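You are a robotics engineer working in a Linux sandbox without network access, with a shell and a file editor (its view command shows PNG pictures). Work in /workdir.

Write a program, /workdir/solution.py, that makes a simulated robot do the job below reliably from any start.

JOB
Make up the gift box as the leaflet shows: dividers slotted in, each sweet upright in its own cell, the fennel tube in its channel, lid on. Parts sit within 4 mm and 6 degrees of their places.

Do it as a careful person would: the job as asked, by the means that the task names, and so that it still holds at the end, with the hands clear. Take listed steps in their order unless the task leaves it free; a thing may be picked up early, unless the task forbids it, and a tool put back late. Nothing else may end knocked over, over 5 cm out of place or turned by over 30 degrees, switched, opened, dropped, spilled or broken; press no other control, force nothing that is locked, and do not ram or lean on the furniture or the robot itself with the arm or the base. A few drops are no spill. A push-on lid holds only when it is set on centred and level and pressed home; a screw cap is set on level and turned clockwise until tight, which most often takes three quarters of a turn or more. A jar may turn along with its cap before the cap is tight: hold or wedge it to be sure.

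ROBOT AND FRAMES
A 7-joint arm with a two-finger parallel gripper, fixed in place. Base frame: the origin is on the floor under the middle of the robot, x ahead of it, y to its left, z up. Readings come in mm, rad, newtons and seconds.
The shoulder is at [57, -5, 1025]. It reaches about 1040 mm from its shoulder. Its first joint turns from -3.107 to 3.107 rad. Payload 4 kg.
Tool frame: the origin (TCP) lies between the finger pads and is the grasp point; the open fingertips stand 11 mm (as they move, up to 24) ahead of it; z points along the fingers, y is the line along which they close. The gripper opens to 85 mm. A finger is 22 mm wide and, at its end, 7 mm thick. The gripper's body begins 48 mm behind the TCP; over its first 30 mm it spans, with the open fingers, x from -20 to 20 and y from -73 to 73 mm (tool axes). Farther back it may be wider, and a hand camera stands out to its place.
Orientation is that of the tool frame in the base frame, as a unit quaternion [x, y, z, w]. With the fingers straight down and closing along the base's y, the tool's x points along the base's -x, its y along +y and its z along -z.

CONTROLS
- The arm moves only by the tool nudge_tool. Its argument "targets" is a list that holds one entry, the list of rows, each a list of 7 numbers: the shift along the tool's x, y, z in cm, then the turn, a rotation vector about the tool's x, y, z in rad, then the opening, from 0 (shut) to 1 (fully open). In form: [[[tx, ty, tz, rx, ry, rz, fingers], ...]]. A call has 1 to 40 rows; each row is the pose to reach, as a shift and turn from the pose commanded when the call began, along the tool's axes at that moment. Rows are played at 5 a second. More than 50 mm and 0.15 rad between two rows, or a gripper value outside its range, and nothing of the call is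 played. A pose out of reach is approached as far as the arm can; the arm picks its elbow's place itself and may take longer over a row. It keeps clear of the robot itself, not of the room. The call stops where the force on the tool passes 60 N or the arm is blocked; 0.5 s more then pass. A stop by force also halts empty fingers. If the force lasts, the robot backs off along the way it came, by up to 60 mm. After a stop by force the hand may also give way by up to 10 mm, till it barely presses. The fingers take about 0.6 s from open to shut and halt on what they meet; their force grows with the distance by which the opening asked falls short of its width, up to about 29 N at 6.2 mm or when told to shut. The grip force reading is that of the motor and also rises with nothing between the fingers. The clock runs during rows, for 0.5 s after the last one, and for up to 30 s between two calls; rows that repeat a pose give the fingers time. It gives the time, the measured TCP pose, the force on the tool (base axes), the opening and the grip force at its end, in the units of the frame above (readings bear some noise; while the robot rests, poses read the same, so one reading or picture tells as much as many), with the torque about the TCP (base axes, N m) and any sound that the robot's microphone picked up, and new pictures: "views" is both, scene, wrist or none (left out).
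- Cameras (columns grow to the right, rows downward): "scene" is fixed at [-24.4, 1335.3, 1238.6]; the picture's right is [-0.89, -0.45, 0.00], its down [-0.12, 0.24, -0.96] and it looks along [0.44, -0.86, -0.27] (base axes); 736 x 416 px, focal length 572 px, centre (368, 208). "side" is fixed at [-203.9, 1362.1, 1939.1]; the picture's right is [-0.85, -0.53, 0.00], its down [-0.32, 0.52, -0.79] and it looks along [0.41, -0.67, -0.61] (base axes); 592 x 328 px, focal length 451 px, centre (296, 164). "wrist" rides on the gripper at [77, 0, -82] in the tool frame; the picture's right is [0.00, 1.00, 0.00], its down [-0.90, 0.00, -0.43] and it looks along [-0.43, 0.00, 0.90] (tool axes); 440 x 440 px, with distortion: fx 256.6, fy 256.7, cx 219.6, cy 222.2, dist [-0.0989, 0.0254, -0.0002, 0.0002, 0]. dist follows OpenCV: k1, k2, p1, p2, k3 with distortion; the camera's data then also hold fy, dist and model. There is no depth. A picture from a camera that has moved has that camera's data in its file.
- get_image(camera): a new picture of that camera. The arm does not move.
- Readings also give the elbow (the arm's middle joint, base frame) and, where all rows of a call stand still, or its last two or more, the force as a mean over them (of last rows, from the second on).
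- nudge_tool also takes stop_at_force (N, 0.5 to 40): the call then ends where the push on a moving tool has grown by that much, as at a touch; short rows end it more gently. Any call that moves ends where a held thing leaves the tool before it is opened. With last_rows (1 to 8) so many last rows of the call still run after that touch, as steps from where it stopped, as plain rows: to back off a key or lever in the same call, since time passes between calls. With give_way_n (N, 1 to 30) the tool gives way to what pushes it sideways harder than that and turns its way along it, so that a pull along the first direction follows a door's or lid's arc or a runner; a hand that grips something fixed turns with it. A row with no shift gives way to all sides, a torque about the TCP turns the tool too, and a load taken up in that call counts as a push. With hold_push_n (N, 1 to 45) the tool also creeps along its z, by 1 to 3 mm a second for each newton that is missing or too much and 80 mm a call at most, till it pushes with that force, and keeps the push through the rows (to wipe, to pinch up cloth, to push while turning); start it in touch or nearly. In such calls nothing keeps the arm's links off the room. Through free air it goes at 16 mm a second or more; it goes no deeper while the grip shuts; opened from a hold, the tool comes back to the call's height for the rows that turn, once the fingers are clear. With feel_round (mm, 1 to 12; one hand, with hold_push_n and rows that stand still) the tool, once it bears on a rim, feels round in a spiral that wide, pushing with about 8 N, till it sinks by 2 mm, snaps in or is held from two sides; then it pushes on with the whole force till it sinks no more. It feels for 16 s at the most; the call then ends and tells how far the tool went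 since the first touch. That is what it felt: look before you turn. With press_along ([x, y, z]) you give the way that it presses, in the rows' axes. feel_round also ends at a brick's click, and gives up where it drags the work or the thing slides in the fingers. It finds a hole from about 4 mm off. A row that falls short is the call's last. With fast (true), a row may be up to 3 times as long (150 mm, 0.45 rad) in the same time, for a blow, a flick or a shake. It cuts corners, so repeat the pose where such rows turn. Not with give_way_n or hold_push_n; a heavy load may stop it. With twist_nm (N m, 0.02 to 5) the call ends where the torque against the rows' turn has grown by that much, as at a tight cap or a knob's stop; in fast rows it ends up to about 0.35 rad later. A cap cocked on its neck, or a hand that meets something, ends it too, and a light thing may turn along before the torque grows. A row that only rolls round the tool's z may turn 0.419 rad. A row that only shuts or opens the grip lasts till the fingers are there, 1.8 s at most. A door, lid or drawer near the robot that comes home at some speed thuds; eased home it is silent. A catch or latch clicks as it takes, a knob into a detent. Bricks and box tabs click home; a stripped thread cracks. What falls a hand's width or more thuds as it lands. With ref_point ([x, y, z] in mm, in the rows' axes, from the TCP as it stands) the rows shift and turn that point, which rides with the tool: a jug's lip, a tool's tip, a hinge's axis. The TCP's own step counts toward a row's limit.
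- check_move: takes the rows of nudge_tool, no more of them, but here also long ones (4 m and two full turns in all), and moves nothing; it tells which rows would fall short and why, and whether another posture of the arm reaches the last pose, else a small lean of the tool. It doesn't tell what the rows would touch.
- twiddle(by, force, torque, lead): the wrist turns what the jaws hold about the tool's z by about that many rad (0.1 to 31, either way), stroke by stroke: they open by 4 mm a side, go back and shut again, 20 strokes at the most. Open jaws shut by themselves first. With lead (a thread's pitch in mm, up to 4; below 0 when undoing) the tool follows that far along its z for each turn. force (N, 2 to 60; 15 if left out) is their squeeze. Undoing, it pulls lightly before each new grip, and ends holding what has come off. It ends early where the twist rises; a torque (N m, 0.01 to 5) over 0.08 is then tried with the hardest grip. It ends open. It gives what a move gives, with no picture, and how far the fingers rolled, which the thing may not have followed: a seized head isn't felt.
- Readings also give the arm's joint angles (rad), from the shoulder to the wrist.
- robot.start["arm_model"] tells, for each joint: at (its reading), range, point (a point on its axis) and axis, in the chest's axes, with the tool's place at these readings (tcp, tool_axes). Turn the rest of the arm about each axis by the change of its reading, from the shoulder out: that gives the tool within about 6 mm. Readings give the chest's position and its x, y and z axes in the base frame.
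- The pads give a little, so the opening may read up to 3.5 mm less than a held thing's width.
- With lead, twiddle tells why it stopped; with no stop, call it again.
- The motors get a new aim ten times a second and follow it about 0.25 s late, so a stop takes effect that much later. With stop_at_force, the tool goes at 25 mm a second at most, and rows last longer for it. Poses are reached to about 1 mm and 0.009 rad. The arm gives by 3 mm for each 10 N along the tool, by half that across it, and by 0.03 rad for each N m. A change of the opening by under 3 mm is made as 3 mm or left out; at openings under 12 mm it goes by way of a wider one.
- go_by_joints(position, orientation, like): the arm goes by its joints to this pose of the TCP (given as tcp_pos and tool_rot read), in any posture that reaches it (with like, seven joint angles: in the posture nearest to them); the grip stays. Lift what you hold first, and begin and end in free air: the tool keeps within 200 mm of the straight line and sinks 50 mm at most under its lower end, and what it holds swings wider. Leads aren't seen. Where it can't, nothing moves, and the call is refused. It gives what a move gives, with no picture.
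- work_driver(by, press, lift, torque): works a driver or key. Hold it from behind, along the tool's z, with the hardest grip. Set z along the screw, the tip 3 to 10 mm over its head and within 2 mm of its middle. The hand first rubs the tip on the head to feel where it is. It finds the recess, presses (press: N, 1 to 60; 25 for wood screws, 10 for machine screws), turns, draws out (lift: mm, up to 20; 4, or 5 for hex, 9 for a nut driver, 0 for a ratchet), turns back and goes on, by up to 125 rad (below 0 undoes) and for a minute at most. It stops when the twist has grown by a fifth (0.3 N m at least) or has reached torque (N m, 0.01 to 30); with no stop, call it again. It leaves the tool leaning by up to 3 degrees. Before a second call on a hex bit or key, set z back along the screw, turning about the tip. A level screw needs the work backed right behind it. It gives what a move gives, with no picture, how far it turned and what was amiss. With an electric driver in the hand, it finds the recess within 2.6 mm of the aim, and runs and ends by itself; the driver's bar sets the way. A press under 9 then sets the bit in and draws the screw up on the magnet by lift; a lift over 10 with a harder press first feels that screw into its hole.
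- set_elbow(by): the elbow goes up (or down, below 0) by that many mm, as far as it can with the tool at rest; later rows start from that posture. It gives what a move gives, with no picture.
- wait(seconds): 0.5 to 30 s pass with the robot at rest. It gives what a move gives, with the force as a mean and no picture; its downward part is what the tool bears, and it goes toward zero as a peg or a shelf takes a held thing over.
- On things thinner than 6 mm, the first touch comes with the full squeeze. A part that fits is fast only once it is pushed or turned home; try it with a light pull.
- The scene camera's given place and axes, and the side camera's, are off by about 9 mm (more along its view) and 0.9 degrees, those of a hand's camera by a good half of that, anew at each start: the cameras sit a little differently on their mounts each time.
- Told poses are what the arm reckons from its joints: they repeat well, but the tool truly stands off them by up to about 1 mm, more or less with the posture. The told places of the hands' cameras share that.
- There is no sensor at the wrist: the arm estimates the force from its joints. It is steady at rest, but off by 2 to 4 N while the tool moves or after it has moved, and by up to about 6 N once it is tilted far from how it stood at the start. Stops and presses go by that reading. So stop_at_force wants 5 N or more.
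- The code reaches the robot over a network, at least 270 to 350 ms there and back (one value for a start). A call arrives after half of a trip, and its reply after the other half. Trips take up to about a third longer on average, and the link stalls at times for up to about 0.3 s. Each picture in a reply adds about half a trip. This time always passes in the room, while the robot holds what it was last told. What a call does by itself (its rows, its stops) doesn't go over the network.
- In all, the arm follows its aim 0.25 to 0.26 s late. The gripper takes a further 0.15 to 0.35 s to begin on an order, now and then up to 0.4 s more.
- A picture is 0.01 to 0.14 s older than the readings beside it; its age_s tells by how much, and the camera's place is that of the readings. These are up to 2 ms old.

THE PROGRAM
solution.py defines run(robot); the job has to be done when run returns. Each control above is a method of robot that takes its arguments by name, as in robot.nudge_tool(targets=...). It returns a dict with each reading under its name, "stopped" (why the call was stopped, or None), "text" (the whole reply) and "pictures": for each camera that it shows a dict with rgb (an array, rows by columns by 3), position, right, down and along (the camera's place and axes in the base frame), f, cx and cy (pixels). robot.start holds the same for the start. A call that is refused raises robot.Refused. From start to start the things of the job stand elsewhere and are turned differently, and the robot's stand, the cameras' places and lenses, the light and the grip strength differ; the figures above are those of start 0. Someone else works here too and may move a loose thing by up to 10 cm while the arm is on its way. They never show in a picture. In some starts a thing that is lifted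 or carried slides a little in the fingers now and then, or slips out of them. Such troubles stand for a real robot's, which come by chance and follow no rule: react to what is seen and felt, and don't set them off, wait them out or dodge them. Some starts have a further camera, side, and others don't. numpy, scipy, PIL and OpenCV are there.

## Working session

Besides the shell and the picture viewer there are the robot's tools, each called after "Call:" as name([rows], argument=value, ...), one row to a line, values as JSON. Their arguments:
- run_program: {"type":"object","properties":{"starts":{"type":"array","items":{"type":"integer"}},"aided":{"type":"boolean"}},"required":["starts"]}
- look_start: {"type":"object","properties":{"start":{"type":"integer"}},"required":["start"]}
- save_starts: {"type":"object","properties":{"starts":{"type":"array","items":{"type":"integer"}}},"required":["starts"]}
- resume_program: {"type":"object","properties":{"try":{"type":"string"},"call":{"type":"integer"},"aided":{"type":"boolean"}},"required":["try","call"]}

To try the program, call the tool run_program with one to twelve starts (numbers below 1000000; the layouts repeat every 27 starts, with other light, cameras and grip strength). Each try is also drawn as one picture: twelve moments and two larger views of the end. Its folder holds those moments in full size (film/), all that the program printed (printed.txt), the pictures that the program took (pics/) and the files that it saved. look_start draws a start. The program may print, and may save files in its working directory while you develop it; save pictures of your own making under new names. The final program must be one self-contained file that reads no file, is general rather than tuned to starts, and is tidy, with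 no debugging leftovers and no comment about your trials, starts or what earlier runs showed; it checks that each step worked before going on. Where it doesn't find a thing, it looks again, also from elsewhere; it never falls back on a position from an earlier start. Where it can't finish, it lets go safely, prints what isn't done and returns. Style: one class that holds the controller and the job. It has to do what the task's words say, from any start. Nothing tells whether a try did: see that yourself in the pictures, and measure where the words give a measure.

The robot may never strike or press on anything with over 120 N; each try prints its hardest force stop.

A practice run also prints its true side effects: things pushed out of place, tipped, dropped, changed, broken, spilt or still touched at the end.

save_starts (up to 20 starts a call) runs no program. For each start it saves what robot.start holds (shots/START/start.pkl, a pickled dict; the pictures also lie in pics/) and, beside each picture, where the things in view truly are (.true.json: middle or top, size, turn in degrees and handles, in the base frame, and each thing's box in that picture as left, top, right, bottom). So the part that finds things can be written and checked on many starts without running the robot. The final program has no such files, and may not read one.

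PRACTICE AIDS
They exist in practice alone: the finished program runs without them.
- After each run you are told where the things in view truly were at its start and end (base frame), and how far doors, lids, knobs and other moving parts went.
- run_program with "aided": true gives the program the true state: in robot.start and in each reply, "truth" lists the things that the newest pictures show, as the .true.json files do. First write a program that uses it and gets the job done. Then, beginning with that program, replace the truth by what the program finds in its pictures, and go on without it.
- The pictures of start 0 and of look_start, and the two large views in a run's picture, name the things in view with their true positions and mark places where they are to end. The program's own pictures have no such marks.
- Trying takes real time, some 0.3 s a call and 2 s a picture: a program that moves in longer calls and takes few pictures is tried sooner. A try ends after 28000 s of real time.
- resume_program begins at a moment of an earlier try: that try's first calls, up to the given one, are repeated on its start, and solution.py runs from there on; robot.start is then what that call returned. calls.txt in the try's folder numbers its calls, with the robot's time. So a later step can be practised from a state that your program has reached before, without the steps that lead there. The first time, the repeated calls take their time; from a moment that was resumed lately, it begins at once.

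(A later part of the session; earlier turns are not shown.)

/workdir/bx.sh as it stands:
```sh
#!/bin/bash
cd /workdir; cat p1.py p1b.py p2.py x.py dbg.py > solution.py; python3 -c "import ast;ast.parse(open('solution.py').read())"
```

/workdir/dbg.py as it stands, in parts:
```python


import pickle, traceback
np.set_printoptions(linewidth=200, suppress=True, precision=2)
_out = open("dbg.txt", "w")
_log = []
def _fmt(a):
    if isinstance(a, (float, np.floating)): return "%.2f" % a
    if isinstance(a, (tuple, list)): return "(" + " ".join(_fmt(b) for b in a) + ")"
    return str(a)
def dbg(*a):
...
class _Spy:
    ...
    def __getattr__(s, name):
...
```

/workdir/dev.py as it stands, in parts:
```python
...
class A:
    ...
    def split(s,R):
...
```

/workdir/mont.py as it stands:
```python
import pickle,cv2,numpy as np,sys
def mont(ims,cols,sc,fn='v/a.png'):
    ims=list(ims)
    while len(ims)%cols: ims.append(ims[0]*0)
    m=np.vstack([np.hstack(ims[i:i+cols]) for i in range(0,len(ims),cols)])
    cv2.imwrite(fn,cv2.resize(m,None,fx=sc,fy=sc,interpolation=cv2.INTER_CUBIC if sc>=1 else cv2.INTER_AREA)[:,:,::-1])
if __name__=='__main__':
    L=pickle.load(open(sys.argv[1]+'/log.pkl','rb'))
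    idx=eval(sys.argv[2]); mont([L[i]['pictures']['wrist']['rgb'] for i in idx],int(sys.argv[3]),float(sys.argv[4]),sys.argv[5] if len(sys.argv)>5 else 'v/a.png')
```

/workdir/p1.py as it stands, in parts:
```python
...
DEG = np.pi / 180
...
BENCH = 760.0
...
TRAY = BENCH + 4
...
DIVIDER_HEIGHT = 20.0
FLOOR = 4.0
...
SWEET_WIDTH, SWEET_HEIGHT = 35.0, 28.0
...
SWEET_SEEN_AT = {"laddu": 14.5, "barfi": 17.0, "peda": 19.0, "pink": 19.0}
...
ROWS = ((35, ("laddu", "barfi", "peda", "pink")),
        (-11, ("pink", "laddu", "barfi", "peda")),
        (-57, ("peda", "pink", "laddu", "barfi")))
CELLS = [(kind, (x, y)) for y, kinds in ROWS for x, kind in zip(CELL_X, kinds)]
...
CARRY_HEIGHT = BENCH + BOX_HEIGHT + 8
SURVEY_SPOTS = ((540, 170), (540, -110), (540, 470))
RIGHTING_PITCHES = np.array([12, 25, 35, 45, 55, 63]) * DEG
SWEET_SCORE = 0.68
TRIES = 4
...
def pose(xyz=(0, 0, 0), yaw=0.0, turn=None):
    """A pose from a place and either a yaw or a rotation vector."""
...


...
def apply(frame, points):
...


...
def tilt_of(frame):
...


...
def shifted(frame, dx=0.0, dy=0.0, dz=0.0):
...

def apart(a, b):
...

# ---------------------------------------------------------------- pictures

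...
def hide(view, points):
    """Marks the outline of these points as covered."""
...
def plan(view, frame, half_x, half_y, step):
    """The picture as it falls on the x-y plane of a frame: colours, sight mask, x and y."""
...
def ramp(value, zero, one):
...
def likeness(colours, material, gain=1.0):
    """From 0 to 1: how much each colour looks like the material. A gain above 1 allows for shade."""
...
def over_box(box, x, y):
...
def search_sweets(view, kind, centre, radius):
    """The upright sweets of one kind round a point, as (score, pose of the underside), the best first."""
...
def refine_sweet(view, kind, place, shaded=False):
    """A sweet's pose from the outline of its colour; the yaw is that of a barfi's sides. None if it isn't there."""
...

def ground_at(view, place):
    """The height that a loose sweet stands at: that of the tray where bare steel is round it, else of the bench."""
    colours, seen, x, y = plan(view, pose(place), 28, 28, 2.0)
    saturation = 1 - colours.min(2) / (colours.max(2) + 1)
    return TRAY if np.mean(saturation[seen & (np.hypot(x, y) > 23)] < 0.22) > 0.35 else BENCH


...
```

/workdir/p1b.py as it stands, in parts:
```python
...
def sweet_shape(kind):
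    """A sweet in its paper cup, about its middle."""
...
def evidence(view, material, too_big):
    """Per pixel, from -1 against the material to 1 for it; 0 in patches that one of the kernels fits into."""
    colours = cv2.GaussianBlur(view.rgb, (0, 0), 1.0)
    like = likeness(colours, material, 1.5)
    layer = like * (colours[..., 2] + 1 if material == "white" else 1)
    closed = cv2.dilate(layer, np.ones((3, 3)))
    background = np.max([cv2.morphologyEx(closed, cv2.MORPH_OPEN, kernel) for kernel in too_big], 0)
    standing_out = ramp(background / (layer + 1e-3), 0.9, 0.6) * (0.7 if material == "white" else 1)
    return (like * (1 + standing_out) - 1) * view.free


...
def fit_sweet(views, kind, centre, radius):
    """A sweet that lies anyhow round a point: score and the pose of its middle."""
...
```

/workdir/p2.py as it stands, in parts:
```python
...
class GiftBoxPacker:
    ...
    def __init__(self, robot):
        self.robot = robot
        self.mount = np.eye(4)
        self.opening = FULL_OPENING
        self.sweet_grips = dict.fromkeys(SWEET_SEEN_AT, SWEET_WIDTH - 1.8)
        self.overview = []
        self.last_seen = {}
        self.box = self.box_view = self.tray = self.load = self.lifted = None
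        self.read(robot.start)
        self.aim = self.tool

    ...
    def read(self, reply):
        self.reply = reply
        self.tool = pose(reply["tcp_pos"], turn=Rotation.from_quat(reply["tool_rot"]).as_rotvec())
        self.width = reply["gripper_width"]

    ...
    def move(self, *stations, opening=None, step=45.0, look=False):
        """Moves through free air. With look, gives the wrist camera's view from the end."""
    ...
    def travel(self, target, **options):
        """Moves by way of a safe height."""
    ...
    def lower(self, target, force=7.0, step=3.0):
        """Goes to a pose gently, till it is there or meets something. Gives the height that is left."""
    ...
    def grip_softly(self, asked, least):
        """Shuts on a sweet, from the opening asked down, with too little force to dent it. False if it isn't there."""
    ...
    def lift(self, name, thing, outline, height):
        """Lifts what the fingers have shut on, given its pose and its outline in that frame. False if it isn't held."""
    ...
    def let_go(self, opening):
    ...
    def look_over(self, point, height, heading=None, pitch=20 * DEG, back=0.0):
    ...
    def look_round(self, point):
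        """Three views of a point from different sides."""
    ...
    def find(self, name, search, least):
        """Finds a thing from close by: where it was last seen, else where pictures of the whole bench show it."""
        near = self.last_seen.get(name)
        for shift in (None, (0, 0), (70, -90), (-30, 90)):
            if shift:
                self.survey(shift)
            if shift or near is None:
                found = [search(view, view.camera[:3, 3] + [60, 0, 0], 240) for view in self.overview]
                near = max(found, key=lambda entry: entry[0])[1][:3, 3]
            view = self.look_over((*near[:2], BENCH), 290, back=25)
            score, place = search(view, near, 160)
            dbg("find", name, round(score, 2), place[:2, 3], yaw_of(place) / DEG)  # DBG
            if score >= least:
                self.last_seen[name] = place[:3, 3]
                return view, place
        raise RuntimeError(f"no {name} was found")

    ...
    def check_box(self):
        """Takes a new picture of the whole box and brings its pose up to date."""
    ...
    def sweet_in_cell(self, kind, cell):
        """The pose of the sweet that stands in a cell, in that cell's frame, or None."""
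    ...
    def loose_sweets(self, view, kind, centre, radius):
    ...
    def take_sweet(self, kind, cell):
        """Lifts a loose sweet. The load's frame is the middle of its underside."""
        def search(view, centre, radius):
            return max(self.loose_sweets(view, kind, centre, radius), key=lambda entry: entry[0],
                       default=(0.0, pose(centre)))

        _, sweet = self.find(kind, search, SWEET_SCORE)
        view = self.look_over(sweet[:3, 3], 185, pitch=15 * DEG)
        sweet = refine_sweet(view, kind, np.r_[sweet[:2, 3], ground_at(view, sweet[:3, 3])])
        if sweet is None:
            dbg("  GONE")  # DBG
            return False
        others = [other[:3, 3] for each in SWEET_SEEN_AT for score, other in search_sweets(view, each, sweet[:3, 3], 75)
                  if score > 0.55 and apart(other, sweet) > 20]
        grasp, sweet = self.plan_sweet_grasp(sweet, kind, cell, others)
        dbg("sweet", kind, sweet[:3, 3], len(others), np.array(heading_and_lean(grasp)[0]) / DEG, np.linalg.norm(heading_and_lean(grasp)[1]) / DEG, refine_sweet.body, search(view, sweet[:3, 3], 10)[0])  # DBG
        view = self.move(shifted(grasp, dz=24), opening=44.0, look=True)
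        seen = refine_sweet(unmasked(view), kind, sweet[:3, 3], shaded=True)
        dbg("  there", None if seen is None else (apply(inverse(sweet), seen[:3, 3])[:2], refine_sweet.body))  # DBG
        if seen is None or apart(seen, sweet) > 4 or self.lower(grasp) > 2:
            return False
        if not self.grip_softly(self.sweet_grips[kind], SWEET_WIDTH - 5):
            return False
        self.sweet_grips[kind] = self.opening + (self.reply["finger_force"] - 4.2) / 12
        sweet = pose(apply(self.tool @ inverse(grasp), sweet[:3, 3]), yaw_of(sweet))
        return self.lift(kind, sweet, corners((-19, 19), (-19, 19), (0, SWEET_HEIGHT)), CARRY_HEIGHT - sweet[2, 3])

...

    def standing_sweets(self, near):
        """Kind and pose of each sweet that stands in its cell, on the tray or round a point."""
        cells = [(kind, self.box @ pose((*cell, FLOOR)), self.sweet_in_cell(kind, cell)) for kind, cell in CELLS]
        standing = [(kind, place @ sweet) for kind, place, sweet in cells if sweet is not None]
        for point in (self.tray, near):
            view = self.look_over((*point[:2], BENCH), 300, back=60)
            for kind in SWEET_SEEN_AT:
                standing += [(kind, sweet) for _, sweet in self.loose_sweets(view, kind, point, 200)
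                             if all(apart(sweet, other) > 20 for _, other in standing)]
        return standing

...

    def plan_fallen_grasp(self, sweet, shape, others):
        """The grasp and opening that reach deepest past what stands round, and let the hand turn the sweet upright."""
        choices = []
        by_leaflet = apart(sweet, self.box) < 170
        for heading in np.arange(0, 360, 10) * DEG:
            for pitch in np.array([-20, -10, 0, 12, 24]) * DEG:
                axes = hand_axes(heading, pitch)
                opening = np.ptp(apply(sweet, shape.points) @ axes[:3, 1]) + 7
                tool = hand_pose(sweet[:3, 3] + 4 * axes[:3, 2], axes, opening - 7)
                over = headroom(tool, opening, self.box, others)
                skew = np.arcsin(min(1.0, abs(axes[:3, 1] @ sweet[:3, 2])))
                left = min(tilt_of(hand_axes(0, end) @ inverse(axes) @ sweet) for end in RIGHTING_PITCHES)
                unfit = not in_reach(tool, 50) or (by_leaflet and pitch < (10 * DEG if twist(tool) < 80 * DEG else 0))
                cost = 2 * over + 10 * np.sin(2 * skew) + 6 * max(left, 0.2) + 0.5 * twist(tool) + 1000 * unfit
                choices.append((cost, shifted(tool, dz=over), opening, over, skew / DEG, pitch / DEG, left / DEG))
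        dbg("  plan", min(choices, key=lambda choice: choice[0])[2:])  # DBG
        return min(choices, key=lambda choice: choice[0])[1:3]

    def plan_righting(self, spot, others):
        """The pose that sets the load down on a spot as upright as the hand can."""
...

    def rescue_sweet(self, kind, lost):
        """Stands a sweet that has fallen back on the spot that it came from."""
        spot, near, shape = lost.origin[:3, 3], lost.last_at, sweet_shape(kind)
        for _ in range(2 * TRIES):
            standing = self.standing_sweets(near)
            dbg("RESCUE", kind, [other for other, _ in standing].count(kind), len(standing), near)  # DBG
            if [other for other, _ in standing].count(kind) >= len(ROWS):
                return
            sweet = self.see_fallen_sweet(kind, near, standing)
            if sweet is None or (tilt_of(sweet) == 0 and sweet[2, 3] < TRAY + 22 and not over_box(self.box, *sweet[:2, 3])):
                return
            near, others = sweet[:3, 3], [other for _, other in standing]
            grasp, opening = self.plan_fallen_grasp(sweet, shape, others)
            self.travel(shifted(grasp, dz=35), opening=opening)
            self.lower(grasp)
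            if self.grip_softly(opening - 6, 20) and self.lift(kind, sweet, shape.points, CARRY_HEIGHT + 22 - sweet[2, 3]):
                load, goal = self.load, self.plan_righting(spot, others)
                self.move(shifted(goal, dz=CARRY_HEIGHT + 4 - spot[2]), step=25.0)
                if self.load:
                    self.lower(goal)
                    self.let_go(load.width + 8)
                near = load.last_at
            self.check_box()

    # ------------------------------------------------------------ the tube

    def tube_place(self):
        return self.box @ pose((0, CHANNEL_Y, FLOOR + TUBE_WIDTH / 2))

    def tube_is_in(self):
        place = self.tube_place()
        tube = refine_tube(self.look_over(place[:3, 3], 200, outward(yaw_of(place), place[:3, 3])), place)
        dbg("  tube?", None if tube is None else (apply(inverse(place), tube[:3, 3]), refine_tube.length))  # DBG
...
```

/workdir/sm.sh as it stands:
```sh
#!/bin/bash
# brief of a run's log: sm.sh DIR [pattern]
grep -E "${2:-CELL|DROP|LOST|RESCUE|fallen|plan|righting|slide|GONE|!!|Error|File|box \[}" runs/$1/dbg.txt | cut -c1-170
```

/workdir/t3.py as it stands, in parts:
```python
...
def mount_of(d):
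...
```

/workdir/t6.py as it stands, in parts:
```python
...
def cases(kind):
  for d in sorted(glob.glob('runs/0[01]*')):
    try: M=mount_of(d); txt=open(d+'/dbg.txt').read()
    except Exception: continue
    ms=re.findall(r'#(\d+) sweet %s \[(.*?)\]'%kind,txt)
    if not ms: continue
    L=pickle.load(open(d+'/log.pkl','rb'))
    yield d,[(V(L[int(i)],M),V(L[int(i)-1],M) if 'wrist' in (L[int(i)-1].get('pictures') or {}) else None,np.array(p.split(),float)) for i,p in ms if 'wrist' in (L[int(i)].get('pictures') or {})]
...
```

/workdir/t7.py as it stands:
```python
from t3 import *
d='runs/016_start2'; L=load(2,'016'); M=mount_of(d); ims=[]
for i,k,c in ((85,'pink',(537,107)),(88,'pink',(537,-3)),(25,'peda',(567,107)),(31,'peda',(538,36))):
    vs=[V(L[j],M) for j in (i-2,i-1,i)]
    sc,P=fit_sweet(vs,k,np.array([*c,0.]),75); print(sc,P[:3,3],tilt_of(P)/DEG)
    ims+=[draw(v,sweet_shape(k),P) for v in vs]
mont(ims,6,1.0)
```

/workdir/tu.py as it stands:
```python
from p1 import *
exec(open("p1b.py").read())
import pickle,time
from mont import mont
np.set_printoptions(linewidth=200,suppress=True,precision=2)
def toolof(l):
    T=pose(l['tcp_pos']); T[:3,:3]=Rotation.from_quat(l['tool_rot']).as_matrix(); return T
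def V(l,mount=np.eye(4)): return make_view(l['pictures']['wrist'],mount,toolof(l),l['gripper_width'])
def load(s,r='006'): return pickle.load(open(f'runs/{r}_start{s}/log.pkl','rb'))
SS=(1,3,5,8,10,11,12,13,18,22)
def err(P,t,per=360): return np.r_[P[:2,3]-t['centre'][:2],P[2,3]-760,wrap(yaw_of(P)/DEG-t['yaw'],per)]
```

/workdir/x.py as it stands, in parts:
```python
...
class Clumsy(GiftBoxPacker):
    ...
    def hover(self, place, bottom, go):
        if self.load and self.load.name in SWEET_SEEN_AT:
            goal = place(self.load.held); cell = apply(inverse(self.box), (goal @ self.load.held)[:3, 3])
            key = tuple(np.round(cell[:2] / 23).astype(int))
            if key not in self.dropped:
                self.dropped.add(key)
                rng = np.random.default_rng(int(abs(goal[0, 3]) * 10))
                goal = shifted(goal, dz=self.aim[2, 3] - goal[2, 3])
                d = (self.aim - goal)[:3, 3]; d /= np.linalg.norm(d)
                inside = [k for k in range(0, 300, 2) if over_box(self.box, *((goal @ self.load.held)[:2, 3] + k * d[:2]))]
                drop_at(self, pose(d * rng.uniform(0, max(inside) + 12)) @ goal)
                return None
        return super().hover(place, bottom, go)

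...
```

View /workdir/v/a.png

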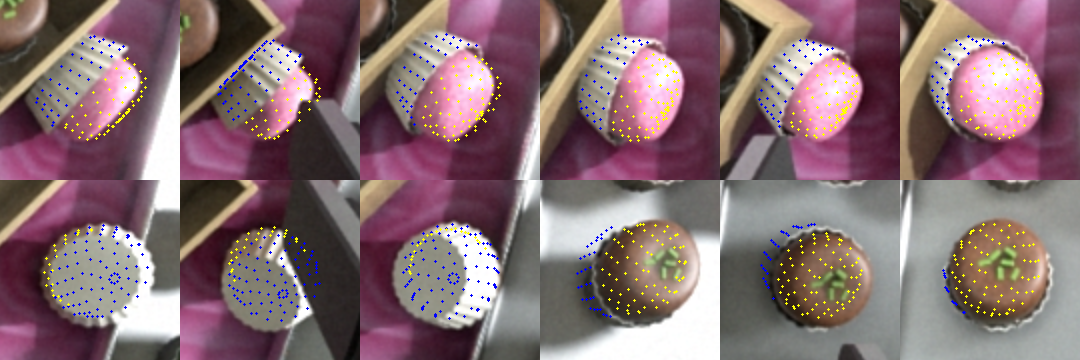

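```bash
cd /workdir && python3 - <<'EOF'
s=open('p1b.py').read()
s=s.replace('layer = like * (colours[..., 2] + 1 if material == "white" else 1)','layer = like * (colours.min(2) + 1 if material in ("white", "pink") else 1)')
open('p1b.py','w').write(s)

s=open('p2.py').read()
a=s.index('    def standing_sweets'); b=s.index('    def plan_fallen_grasp')
s=s[:a]+'''    def boxed_sweets(self):
        """Kind and pose of each sweet that stands in its cell."""
        cells = [(kind, self.box @ pose((*cell, FLOOR)), self.sweet_in_cell(kind, cell)) for kind, cell in CELLS]
        return [(kind, place @ sweet) for kind, place, sweet in cells if sweet is not None]

    def see_fallen_sweet(self, kind, near, standing):
        """The pose of the middle of a sweet that lies anyhow round a point, or None."""
        def fit(point, radius):
            views = self.look_round(point)
            for view in views:
                for other, sweet in standing:
                    if other == kind:
                        hide(view, apply(sweet, 1.15 * sweet_shape(kind).points + [0, 0, SWEET_HEIGHT / 2]))
            return fit_sweet(views, kind, point, radius)

        best = (0.2, None)
        for shift in SEARCH_SHIFTS:
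            score, sweet = fit(near + shift, 75)
            dbg("  fallen?", score, sweet[:3, 3], tilt_of(sweet) / DEG)  # DBG
            if score > 0.12:
                score, sweet = fit(sweet[:3, 3], 20)
                dbg("  fallen", score, sweet[:3, 3], tilt_of(sweet) / DEG)  # DBG
                best = max(best, (score, sweet), key=lambda entry: entry[0])
            if best[0] > 0.35:
                break
        return best[1]

'''+s[b:]
a=s.index('    def rescue_sweet'); b=s.index('    # ------------------------------------------------------------ the tube')
s=s[:a]+'''    def rescue_sweet(self, kind, lost):
        """Stands a sweet that has fallen back on the spot that it came from."""
        spot, near, shape = lost.origin[:3, 3], lost.last_at, sweet_shape(kind)
        for _ in range(2 * TRIES):
            standing = self.boxed_sweets() + self.left_standing
            dbg("RESCUE", kind, [other for other, _ in standing].count(kind), len(standing), near)  # DBG
            if [other for other, _ in standing].count(kind) >= len(ROWS):
                return
            sweet = self.see_fallen_sweet(kind, near, standing)
            if sweet is None:
                return
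            near, others = sweet[:3, 3], [other for _, other in standing]
            if tilt_of(sweet) < 50 * DEG:
                if near[2] < TRAY + 21 and not over_box(self.box, *near[:2]):
                    self.last_seen[kind] = near
                    return
                sweet = pose(near)
            grasp, opening = self.plan_fallen_grasp(sweet, shape, others)
            self.travel(shifted(grasp, dz=35), opening=opening)
            self.lower(grasp)
            if self.grip_softly(opening - 6, 20) and self.lift(kind, sweet, shape.points, CARRY_HEIGHT + 22 - near[2]):
                load, goal = self.load, self.plan_righting(spot, others)
                self.move(shifted(goal, dz=CARRY_HEIGHT + 4 - spot[2]), step=25.0)
                if self.load:
                    self.lower(goal)
                    self.let_go(load.width + 8)
                near = load.last_at
            self.check_box()

'''+s[b:]
s=s.replace('''        _, sweet = self.find(kind, search, SWEET_SCORE)
        view = self.look_over(sweet[:3, 3], 185, pitch=15 * DEG)
''','''        wide, sweet = self.find(kind, search, SWEET_SCORE)
        view = self.look_over(sweet[:3, 3], 185, pitch=15 * DEG)
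''')
s=s.replace('''        others = [other[:3, 3] for each in SWEET_SEEN_AT for score, other in search_sweets(view, each, sweet[:3, 3], 75)
                  if score > 0.55 and apart(other, sweet) > 20]
''','''        self.left_standing = []
        for picture, radius in ((view, 80), (wide, 240)):
            for each in SWEET_SEEN_AT:
                known = [sweet] + [other for _, other in self.left_standing]
                self.left_standing += [(each, new) for _, new in self.loose_sweets(picture, each, sweet[:3, 3], radius)
                                       if min(apart(new, other) for other in known) > 20]
        others = [other[:3, 3] for _, other in self.left_standing]
''')
s=s.replace("        self.overview = []\n","        self.overview, self.left_standing = [], []\n")
s=s.replace('self.box = self.box_view = self.tray = self.load','self.box = self.box_view = self.load').replace('self.tray','tray')
s=s.replace('''            view = self.look_over((*near[:2], BENCH), 290, back=25)''','''            view = self.look_over((*near[:2], BENCH), 290, back=40)''')
open('p2.py','w').write(s)
s=open('p1.py').read()
s=s.replace('RIGHTING_PITCHES =','SEARCH_SHIFTS = ((0, 0, 0), (0, -110, 0), (0, 110, 0), (-100, 0, 0), (100, 0, 0))\nRIGHTING_PITCHES =')
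open('p1.py','w').write(s)
EOF
python3 t7.py; ./bx.sh
```

```text
0.5179364311480266 [550.14  52.26 776.82] 78.4179957738788
0.7811640922152013 [550.11  54.31 775.55] 76.38388605079521
0.2001957086709235 [537.25  35.86 778.01] 162.45572802304778
0.5049185167070931 [565.5  -19.31 776.71] 16.93725857513992
```

Call:
resume_program(try="runs/011_start2", call=83, aided=true)

```text
start 2: the program ran to its end; ended at 2071 s after 681 calls; force stops 0; side effects: none; picture: runs/017_start2/film.png
truly, at the start (base frame, mm): open gift box middle [560.0, 182.0, 777.0], turned 56.0 degrees; long divider middle [520.0, 470.0, 778.0], turned 0.0 degrees; long divider middle [520.0, 445.0, 778.0], turned 0.0 degrees; short divider middle [520.0, 420.0, 778.0], turned 0.0 degrees; short divider middle [520.0, 395.0, 778.0], turned 0.0 degrees; short divider middle [520.0, 370.0, 778.0], turned 0.0 degrees; gift box lid middle [543.0, 603.0, 786.0], turned 175.0 degrees; orange laddu middle [460.0, -16.0, 778.0], turned -93.0 degrees; orange laddu middle [456.0, -80.0, 778.0], turned -93.0 degrees; orange laddu middle [441.0, -157.0, 778.0], turned 80.0 degrees; pistachio barfi middle [512.0, -19.0, 778.0], turned -93.0 degrees; pistachio barfi middle [508.0, -83.0, 778.0], turned -93.0 degrees; pistachio barfi middle [505.0, -147.0, 778.0], turned -93.0 degrees; brown peda middle [564.0, -22.0, 778.0], turned -93.0 degrees; brown peda middle [560.0, -86.0, 778.0], turned -93.0 degrees; brown peda middle [556.0, -149.0, 778.0], turned -93.0 degrees
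truly, at the end (base frame, mm): open gift box middle [564.0, 181.0, 777.0], turned 56.0 degrees; long divider middle [554.0, 188.0, 774.0], turned 56.0 degrees; long divider middle [592.0, 163.0, 774.0], turned 56.0 degrees; short divider middle [573.0, 175.0, 774.0], turned -34.0 degrees; short divider middle [548.0, 137.0, 774.0], turned -34.0 degrees; short divider middle [599.0, 214.0, 774.0], turned -34.0 degrees; gift box lid middle [543.0, 603.0, 786.0], turned 175.0 degrees; orange laddu middle [623.0, 169.0, 778.0], turned 92.0 degrees; orange laddu middle [560.0, 159.0, 778.0], turned 153.0 degrees; orange laddu middle [497.0, 145.0, 778.0], turned 46.0 degrees; pistachio barfi middle [586.0, 194.0, 778.0], turned -33.0 degrees; pistachio barfi middle [649.0, 208.0, 778.0], turned 53.0 degrees; pistachio barfi middle [522.0, 182.0, 778.0], turned -34.0 degrees; brown peda middle [612.0, 234.0, 778.0], turned 8.0 degrees; brown peda middle [574.0, 92.0, 778.0], turned -138.0 degrees; brown peda middle [546.0, 220.0, 778.0], turned 30.0 degrees
EXC
```

```bash
cd /workdir && ./sm.sh 017_start2 | head -130
```

```text
#4 box [564.64 185.21 760.  ] 55.52 0.51 120
#10 CELL peda (-69 -57)
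#20 DROP [563.67  75.93 838.29] [565.2 100.9 838. ] 
#22 RESCUE peda 2 11 [567.8  104.91 802.77]
#25   fallen? 0.50 [539.8   49.3  780.68] 79.93
#28   fallen 0.68 [539.64  48.56 778.27] 77.84
#28   plan (40.91 0.00 4.47 0.00 15.45)
#34   righting (0.00 63.00 15.10)
#39 RESCUE peda 2 11 [559.37 -84.3  788.13]
#42   fallen? 0.61 [558.16 -82.01 778.49] 14.62
#45   fallen 0.61 [558.87 -82.82 778.15] 17.04
#56 CELL pink (-69 -11)
#64 DROP [538.45  86.15 838.06] [529.2 109.5 838.2] 
#66 RESCUE pink 2 9 [531.99 113.45 802.98]
#69   fallen? 0.52 [548.05  46.86 777.47] 69.95
#72   fallen 0.73 [548.13  47.91 777.22] 74.16
#72   plan (41.00 0.00 3.12 0.00 11.55)
#78   righting (0.00 63.00 11.58)
#83 RESCUE pink 2 9 [612.28 -89.49 790.29]
#86   fallen? 0.74 [607.76 -86.64 772.9 ] 11.87
#89   fallen 0.70 [607.43 -87.42 772.8 ] 2.65
#104 CELL pink (-23 -57)
#112 DROP [590.14 128.25 838.29] [588.5 152.6 838.5] 
#119   slide 2.30 (4.10 4.10 5.80)
#128   slide 1.10 (4.20 4.90 6.40 6.50 8.30)
#130 CELL laddu (-69 35)
#135 !! stopped in row 4: the held thing left the tool; the commanded pose is now the measured one ()
#136 !! stopped in row 4: the held thing left the tool; the commanded pose is now the measured one ()
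#137 !! stopped in row 4: the held thing left the tool; the commanded pose is now the measured one ()
#142 DROP [488.06 131.09 838.32] [492.6 155.5 837.5] 
#144 RESCUE laddu 2 11 [495.32 159.43 802.27]
#147   fallen? 0.55 [458.91  75.1  776.44] 149.95
#150   fallen 0.77 [459.1   75.38 772.16] 169.14
#150   plan (40.92 0.00 0.15 12.00 118.14)
#158   righting (0.00 63.00 117.89)
#163 RESCUE laddu 2 11 [ 441.79 -157.06  781.41]
#166   fallen? 0.38 [ 456.69 -156.4   776.75] 170.43
#169   fallen 0.34 [ 454.86 -156.49  775.28] 173.86
#172   fallen? 0.04 [ 360.36 -197.87  843.08] 150.09
#175   fallen? 0.13 [ 467.54 -135.43  756.86] 156.07
#178   fallen 0.43 [ 453.09 -157.27  777.56] 167.05
#178   plan (41.04 0.00 0.98 -20.00 84.08)
#184   righting (0.00 63.00 84.12)
#189 RESCUE laddu 2 11 [ 441.04 -157.06  783.46]
#192   fallen? 0.49 [ 447.61 -170.46  782.16] 108.59
#195   fallen 0.46 [ 447.43 -170.21  782.5 ] 108.69
#195   plan (40.64 0.00 3.23 -20.00 25.91)
#200 !! stopped in row 4: the held thing left the tool; the commanded pose is now the measured one ()
#202   righting (0.00 63.00 25.88)
#207 RESCUE laddu 2 11 [ 441.74 -157.5   783.46]
#210   fallen? 0.72 [ 438.82 -154.28  776.78] 3.21
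#213   fallen 0.73 [ 439.25 -155.08  775.68] 5.73
#230 CELL laddu (-23 -11)
#238 DROP [524.01  85.62 838.54] [533.9 108.8 838.5] 
#240 RESCUE laddu 2 11 [536.66 112.82 803.28]
#243   fallen? 0.27 [518.55  34.88 781.82] 69.39
#246   fallen 0.45 [518.96  35.52 778.83] 74.32
#246   plan (40.86 0.00 2.28 0.00 11.54)
#252   righting (0.00 63.00 11.64)
#257 RESCUE laddu 2 11 [456.44 -84.47 780.55]
#260   fallen? 0.71 [454.94 -81.63 772.53] 5.13
#263   fallen 0.72 [455.89 -81.82 772.16] 12.16
#274 CELL barfi (-23 35)
#284 DROP [513.47 137.15 838.22] [514.7 161.8 838.7] 
#286 RESCUE barfi 2 11 [517.33 165.75 803.46]
#289   fallen? 0.75 [507.74 124.81 801.04] 36.19
#292   fallen 0.77 [507.98 125.85 800.9 ] 36.13
#292   plan (40.88 0.00 0.00 12.00 0.00)
#296   righting (0.00 12.00 0.29)
#298 LOST barfi [ 501.4 -148.4  797.9] 34.30 34.88
#301 RESCUE barfi 2 11 [ 504.77 -149.62  778.71]
#304   fallen? 0.71 [ 511.84 -157.92  774.27] 34.67
#307   fallen 0.71 [ 506.84 -158.23  774.13] 26.14
#318 CELL laddu (23 -57)
#323 !! stopped in row 4: the held thing left the tool; the commanded pose is now the measured one ()
#327 DROP [568.42 115.77 838.23] [585.6 135.6 841.1] 
#329 RESCUE laddu 2 10 [589.5  133.04 805.85]
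#332   fallen? 0.73 [564.66 120.87 802.56] 87.07
#335   fallen 0.69 [564.66 121.34 801.5 ] 86.64
#335   plan (40.96 0.00 0.81 0.00 23.65)
#341   righting (0.00 63.00 23.43)
#346 RESCUE laddu 2 11 [458.43 -20.6  782.53]
#349   fallen? 0.69 [456.71 -18.85 772.3 ] 5.02
#352   fallen 0.69 [457.67 -19.66 771.14] 0.94
#365 CELL barfi (23 -11)
#373 DROP [546.26  68.65 838.49] [552.6  93.1 838.4] 
#375 RESCUE barfi 2 11 [555.3   97.09 803.17]
#378   fallen? 0.70 [536.63  39.54 771.52] 32.99
#381   fallen 0.72 [537.61  40.17 773.28] 18.55
#386 !! stopped in row 4: the held thing left the tool; the commanded pose is now the measured one ()
#393 CELL peda (23 35)
#401 DROP [544.03 148.7  838.47] [542.5 173.8 838.8] 
#403 RESCUE peda 2 11 [545.26 177.66 803.56]
#406   fallen? 0.53 [554.27 131.82 799.07] 27.89
#409   fallen 0.62 [554.12 131.2  800.57] 27.28
#409   plan (40.88 0.00 0.00 12.00 0.00)
#415   righting (0.00 12.00 0.36)
#417 LOST peda [ 552.3 -150.7  797.5] 34.30 34.26
#420 RESCUE peda 2 11 [ 555.83 -151.82  778.78]
#423   fallen? 0.59 [ 551.57 -152.32  777.08] 19.20
#426   fallen 0.60 [ 552.34 -154.23  777.99] 3.84
#448   slide -1.30 (0.00 -0.20 -0.20 -0.10 0.10 -0.20 -0.40 -0.40 1.70)
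#450 CELL barfi (69 -57)
#458 DROP [550.88  68.95 838.17] [564.8  89.5 838. ] 
#460 RESCUE barfi 2 11 [567.61  93.71 802.81]
#463   fallen? 0.72 [536.45  53.34 771.11] 33.21
#466   fallen 0.72 [537.11  54.79 773.09] 7.51
#490   slide -1.30 (0.40 0.30 0.20 0.20 0.30 -0.10 -0.20 0.20 2.30)
#492 CELL peda (69 -11)
#500 DROP [582.9  109.89 838.11] [587.6 134.2 837.7] 
#502 RESCUE peda 1 10 [590.35 138.22 802.48]
#505   fallen? 0.69 [588.69 109.19 801.61] 27.74
#508   fallen 0.70 [589.23 108.78 801.2 ] 26.06
#508   plan (40.88 0.00 0.00 12.00 0.00)
#514   righting (0.00 12.00 0.26)
#519 RESCUE peda 2 11 [561.73 -24.05 779.11]
#522   fallen? 0.62 [553.6  -24.71 776.92] 12.30
#525   fallen 0.63 [552.77 -24.3  778.27] 14.24
#536 CELL pink (69 35)
#541 !! stopped in row 4: the held thing left the tool; the commanded pose is now the measured one ()
#545 DROP [582.74 155.66 838.12] [579.  180.7 838.5] 
#547 RESCUE pink 1 10 [581.72 184.63 803.27]
#550   fallen? 0.68 [573.83 128.42 801.78] 60.20
#553   fallen 0.80 [574.21 128.46 800.41] 61.16
#553   plan (40.73 0.00 2.90 0.00 3.45)
#557   righting (0.00 63.00 3.46)
#562 RESCUE pink 2 11 [614.22 -26.75 780.16]
#565   fallen? 0.76 [613.95 -23.57 774.84] 20.33
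#568   fallen 0.72 [614.9  -24.45 778.43] 7.34
#579 CELL peda (-69 -57)
```

```bash
cd /workdir && grep -n "" runs/017_start2/dbg.txt | grep -A400 "#579 CELL" | cut -d: -f2- | grep -vE "box \(" | cut -c1-140 | head -24; echo ...; grep -E "sweet\? peda \(-69 -57\)" runs/017_start2/dbg.txt | cut -c1-120 | uniq | head -5; grep -n -B2 -A8 "#119   slide" runs/017_start2/dbg.txt | cut -c1-150; python3 ev.py 017; python3 mont.py runs/017_start2 "[114,121,579]" 3 0.9
```

```text
#579 CELL peda (-69 -57)
#579   sweet? peda (-69 -57) ([ 2.59 -4.53] 0.00 0.95)
#579   sweet? peda (-69 -57) ([ 2.59 -4.53] 0.00 0.95)
#590   slide -1.30 (0.70 0.70 0.50 0.40 0.30 0.50 0.40 1.40 2.90)
#592   sweet? peda (-69 -57) ([-0.11 -0.56] 0.00 0.95)
#592   sweet? peda (-69 -57) ([-0.11 -0.56] 0.00 0.95)
#592 CELL pink (-69 -11)
#592   sweet? pink (-69 -11) ([-0.67  0.99] 0.00 1.00)
#592 CELL pink (-23 -57)
#592   sweet? pink (-23 -57) ([4.98 1.92] 0.00 0.98)
#592   sweet? pink (-23 -57) ([4.98 1.92] 0.00 0.98)
#598   slide 1.70 (5.40 6.70 6.60 8.40)
#600   sweet? pink (-23 -57) ([-5.89  2.29] 0.00 0.98)
#606   slide 1.70 (5.50 6.60 6.60 8.50)
#608   sweet? pink (-23 -57) ([4.65 1.69] 0.00 0.99)
#614   slide 1.70 (4.40 6.00 5.90 7.90)
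#616   sweet? pink (-23 -57) ([-6.22  2.08] 0.00 0.99)
#616   sweet? pink (-23 -57) ([-6.22  2.08] 0.00 0.99)
#623   slide 1.10 (5.10 6.30 6.30 7.40 9.20)
#625   sweet? pink (-23 -57) ([4.55 1.12] 0.00 0.98)
#631   slide 1.70 (5.60 7.00 7.00 8.70)
#633   sweet? pink (-23 -57) ([-5.88  2.32] 0.00 0.98)
#640   slide 1.10 (4.60 6.10 6.00 7.10 8.90)
#642   sweet? pink (-23 -57) ([4.88 1.33] 0.00 0.99)
...
#10   sweet? peda (-69 -57) None
#45   sweet? peda (-69 -57) None
#56   sweet? peda (-69 -57) ([0.33 0.23] 0.00 0.93)
#579   sweet? peda (-69 -57) ([ 2.59 -4.53] 0.00 0.95)
#592   sweet? peda (-69 -57) ([-0.11 -0.56] 0.00 0.95)
85-#114   box ([559.82 182.95 760.33] 55.27 108)
86-#114   sweet? pink (-23 -57) ([4.96 1.98] 0.00 1.00)
87:#119   slide 2.30 (4.10 4.10 5.80)
88-#121   box ([560.2  182.78 759.92] 55.34 113)
89-#121   sweet? pink (-23 -57) ([-2.48  2.18] 0.00 1.00)
90-#128   slide 1.10 (4.20 4.90 6.40 6.50 8.30)
91-#130   box ([560.66 182.59 760.05] 55.42 115)
92-#130   sweet? pink (-23 -57) ([-0.81  1.87] 0.00 0.98)
93-#130   sweet? pink (-23 -57) ([-0.81  1.87] 0.00 0.98)
94-#130 CELL laddu (-69 35)
95-#130   sweet? laddu (-69 35) None
2 lid 422.5 z26 t0 y-61 1.4 3.2 1.7 0.1(1) 1.9(-3) 0.5(0) 2.0 1.3 1.9
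```

View /workdir/v/a.png

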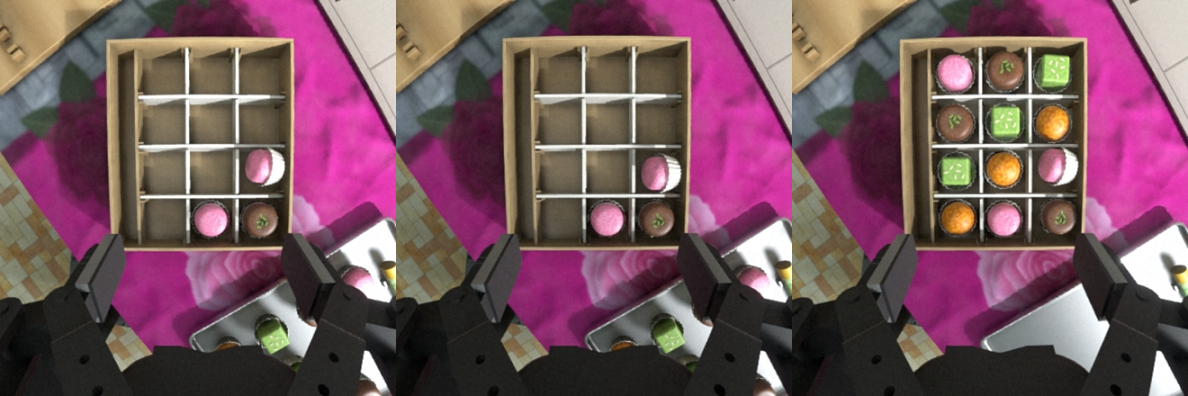

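```bash
cd /workdir && cat > t8.py <<'EOF'
from t3 import *
import glob
def cup_shown(view, sweet):
    colours, _, x, y = plan(view, sweet @ pose((0, 0, 22)), 18, 18, 0.5)
    white = likeness(colours, "white") * (1 - likeness(colours, "pink"))*ramp(colours.min(2),90,140)
    return cv2.morphologyEx(white, cv2.MORPH_OPEN, cv2.getStructuringElement(cv2.MORPH_ELLIPSE, (11, 11))).sum() / 4
out=[]
for d in sorted(glob.glob('runs/01[1-7]*')+glob.glob('runs/009*')):
    try: M=mount_of(d); txt=open(d+'/dbg.txt').read()
    except Exception: continue
    L=pickle.load(open(d+'/log.pkl','rb'))
    for i,p,yw,n in re.findall(r'#(\d+) +box \(\[(.*?)\] (\S+) (\d+)\)',txt):
        l=L[int(i)]
        if l['gripper_width']<80 or 'wrist' not in (l.get('pictures') or {}): continue
        v=V(l,M); B=pose((*np.array(p.split(),float)[:2],BENCH),float(yw)*DEG)
        for k,c in CELLS:
            P=B@pose((*c,FLOOR))
            if refine_sweet(v,k,P[:3,3]) is not None:
                out.append((cup_shown(v,P),d[5:],int(i),k,c,plan(v,P@pose((0,0,22)),24,24,0.5)[0]))
out.sort(key=lambda e:-e[0]); print(len(out)); seen=set(); ims=[]
for e in out:
    if (e[1],e[4]) in seen: continue
    seen.add((e[1],e[4])); im=np.clip(e[5],0,255).astype(np.uint8); cv2.putText(im,'%d'%e[0],(2,12),0,0.45,(255,255,0)); ims.append(im)
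    if len(ims)>=20: break
print([round(e[0]) for e in out if e[1]=='017_start2' and e[4]==(-23,-57)])
mont(ims,10,1.0)
EOF
python3 t8.py
```

```text
846
[284, 282, 279, 276, 275, 275, 275, 275, 274, 273, 273, 273, 272, 272, 272, 272, 272, 272, 271, 270, 270, 270, 270, 269, 269, 268, 268, 267, 267, 266, 266, 264, 264, 263, 261, 261, 260, 260, 243, 235, 188]
```

View /workdir/v/a.png

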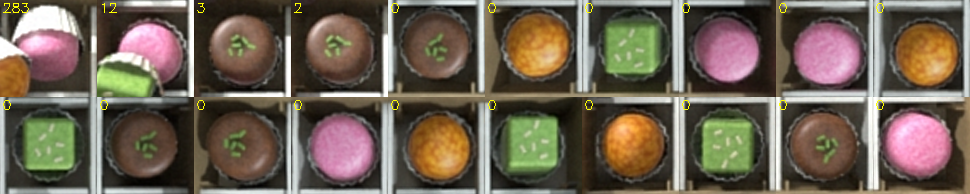

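```bash
cd /workdir && python3 - <<'EOF'
s=open('p1.py').read()
s=s.replace('''def ground_at(''','''def shows_cup(view, kind, cell):
    """Whether a broad patch of paper cup shows in a cell, as it does when the sweet isn't upright."""
    colours = plan(view, cell @ pose((0, 0, DIVIDER_HEIGHT + 2)), 18, 18, 0.5)[0]
    white = likeness(colours, "white") * (1 - likeness(colours, kind)) * ramp(colours.min(2), 60, 100)
    broad = cv2.morphologyEx(white, cv2.MORPH_OPEN, cv2.getStructuringElement(cv2.MORPH_ELLIPSE, (11, 11)))
    return broad.sum() * 0.5 ** 2 > 60


def ground_at(''')
open('p1.py','w').write(s)
s=open('p2.py').read()
s=s.replace('''        if sweet is None:
            return None
        yaw = wrap''','''        if sweet is None or shows_cup(self.box_view, kind, place):
            return None
        yaw = wrap''')
open('p2.py','w').write(s)
s=open('t8.py').read()
s=s.replace('(1 - likeness(colours, "pink"))*ramp(colours.min(2),90,140)','(1 - likeness(colours, k))*ramp(colours.min(2),60,100)')
open('t8.py','w').write(s+"\nprint([round(e[0]) for e in out[38:60]])")
s=open('x.py').read()
s=s.replace('rng.uniform(0, max(inside) + 12)','rng.uniform(-30, max(inside) - 45)')
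open('x.py','w').write(s)
EOF
python3 t8.py | tail -1; ./bx.sh
```

```text
[251, 250, 205, 30, 19, 8, 8, 7, 7, 6, 5, 5, 5, 5, 5, 5, 5, 4, 4, 4, 4, 4]
```

Call:
resume_program(try="runs/011_start4", call=85, aided=true)

```text
start 4: the program ran to its end; ended at 1442 s after 497 calls; force stops 0; side effects: none; picture: runs/018_start4/film.png
truly, at the start (base frame, mm): open gift box middle [627.0, 202.0, 777.0], turned -6.0 degrees; long divider middle [568.0, 466.0, 778.0], turned 3.0 degrees; long divider middle [569.0, 441.0, 778.0], turned 3.0 degrees; short divider middle [570.0, 416.0, 778.0], turned 3.0 degrees; short divider middle [571.0, 391.0, 778.0], turned 3.0 degrees; short divider middle [573.0, 366.0, 778.0], turned 3.0 degrees; gift box lid middle [599.0, 598.0, 786.0], turned 16.0 degrees; orange laddu middle [507.0, 5.0, 778.0], turned -91.0 degrees; orange laddu middle [506.0, -59.0, 778.0], turned -91.0 degrees; orange laddu middle [493.0, -139.0, 778.0], turned -5.0 degrees; pistachio barfi middle [559.0, 3.0, 778.0], turned -91.0 degrees; pistachio barfi middle [558.0, -61.0, 778.0], turned -91.0 degrees; pistachio barfi middle [556.0, -125.0, 778.0], turned -91.0 degrees; brown peda middle [611.0, 2.0, 778.0], turned -91.0 degrees; brown peda middle [610.0, -62.0, 778.0], turned -91.0 degrees; brown peda middle [608.0, -126.0, 778.0], turned -91.0 degrees
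truly, at the end (base frame, mm): open gift box middle [629.0, 202.0, 777.0], turned -6.0 degrees; long divider middle [630.0, 214.0, 774.0], turned -6.0 degrees; long divider middle [626.0, 168.0, 774.0], turned -6.0 degrees; short divider middle [629.0, 191.0, 774.0], turned 84.0 degrees; short divider middle [582.0, 196.0, 774.0], turned 84.0 degrees; short divider middle [674.0, 186.0, 774.0], turned 84.0 degrees; gift box lid middle [599.0, 599.0, 786.0], turned 16.0 degrees; orange laddu middle [507.0, 5.0, 778.0], turned -91.0 degrees; orange laddu middle [506.0, -59.0, 778.0], turned -91.0 degrees; orange laddu middle [646.0, 144.0, 778.0], turned 108.0 degrees; pistachio barfi middle [559.0, 3.0, 778.0], turned -91.0 degrees; pistachio barfi middle [570.0, -123.0, 778.0], turned -94.0 degrees; pistachio barfi middle [692.0, 142.0, 781.0], turned -60.0 degrees; brown peda middle [611.0, 2.0, 778.0], turned -91.0 degrees; brown peda middle [610.0, -62.0, 778.0], turned -91.0 degrees; brown peda middle [555.0, 155.0, 778.0], turned -83.0 degrees
EXC
```

```bash
cd /workdir && ./sm.sh 018_start4 "CELL|LOST|fallen |plan|righting|slide|GONE|!! [^s]|Error|box \[" | awk '/CELL/{c++} c<=12 || !/CELL/' | cut -c1-100 | head -110; python3 ev.py 018
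```

```text
#4 box [624.8  198.45 760.  ] -6.02 0.53 118
#10 CELL pink (-23 -57)
#26   fallen 0.74 [599.14 153.74 783.37] 76.30
#26   plan (40.96 4.50 3.60 0.00 13.74)
#37   righting (0.00 63.00 13.69)
#48   fallen 0.80 [ 659.29 -125.31  777.43] 2.90
#71   slide -1.30 (0.60 0.60 0.40 -0.60 -0.60 0.20 0.70 0.60 2.70)
#73 CELL laddu (23 -57)
#90   slide 1.70 (0.00 0.00 0.50 1.80)
#103   slide -1.30 (-0.30 -0.60 -0.60 -0.70 0.20 0.30 0.50 0.60 1.90)
#105 CELL peda (-69 -57)
#115 CELL barfi (69 -57)
#133   fallen 0.71 [693.28 143.29 780.92] 82.52
#133   plan (40.98 17.95 2.40 0.00 19.66)
#173   fallen 0.73 [691.02 143.59 783.78] 76.38
#173   plan (41.01 15.09 0.41 0.00 13.39)
#213   fallen 0.73 [690.49 143.6  783.87] 76.52
#213   plan (40.66 15.01 1.51 0.00 13.60)
#251   fallen 0.73 [691.03 143.05 781.09] 76.85
#251   plan (40.79 17.78 0.15 0.00 13.85)
#289   fallen 0.73 [690.58 143.3  782.17] 75.64
#289   plan (40.97 16.71 0.85 0.00 12.67)
#327   fallen 0.73 [689.9  143.83 782.65] 74.72
#327   plan (40.96 16.22 0.90 0.00 11.76)
#365   fallen 0.73 [690.03 143.4  783.44] 75.96
#365   plan (40.87 15.43 0.99 0.00 13.00)
#403   fallen 0.73 [690.17 143.57 783.53] 76.46
#403   plan (40.98 15.34 1.63 0.00 13.55)
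#455   fallen 0.71 [554.47 -60.78 774.8 ] 23.45
#476   fallen 0.71 [554.56 -61.25 774.66] 28.11
#496   fallen 0.71 [ 567.55 -123.27  775.57] 23.01
    raise RuntimeError("several tries failed")
RuntimeError: several tries failed
4 lid 398.1 z26 t0 y22 195.7 245.6 1.1 189.3(5) 288.1(2) 3.9(36)T75Z21 160.8 221.6 2.5
```

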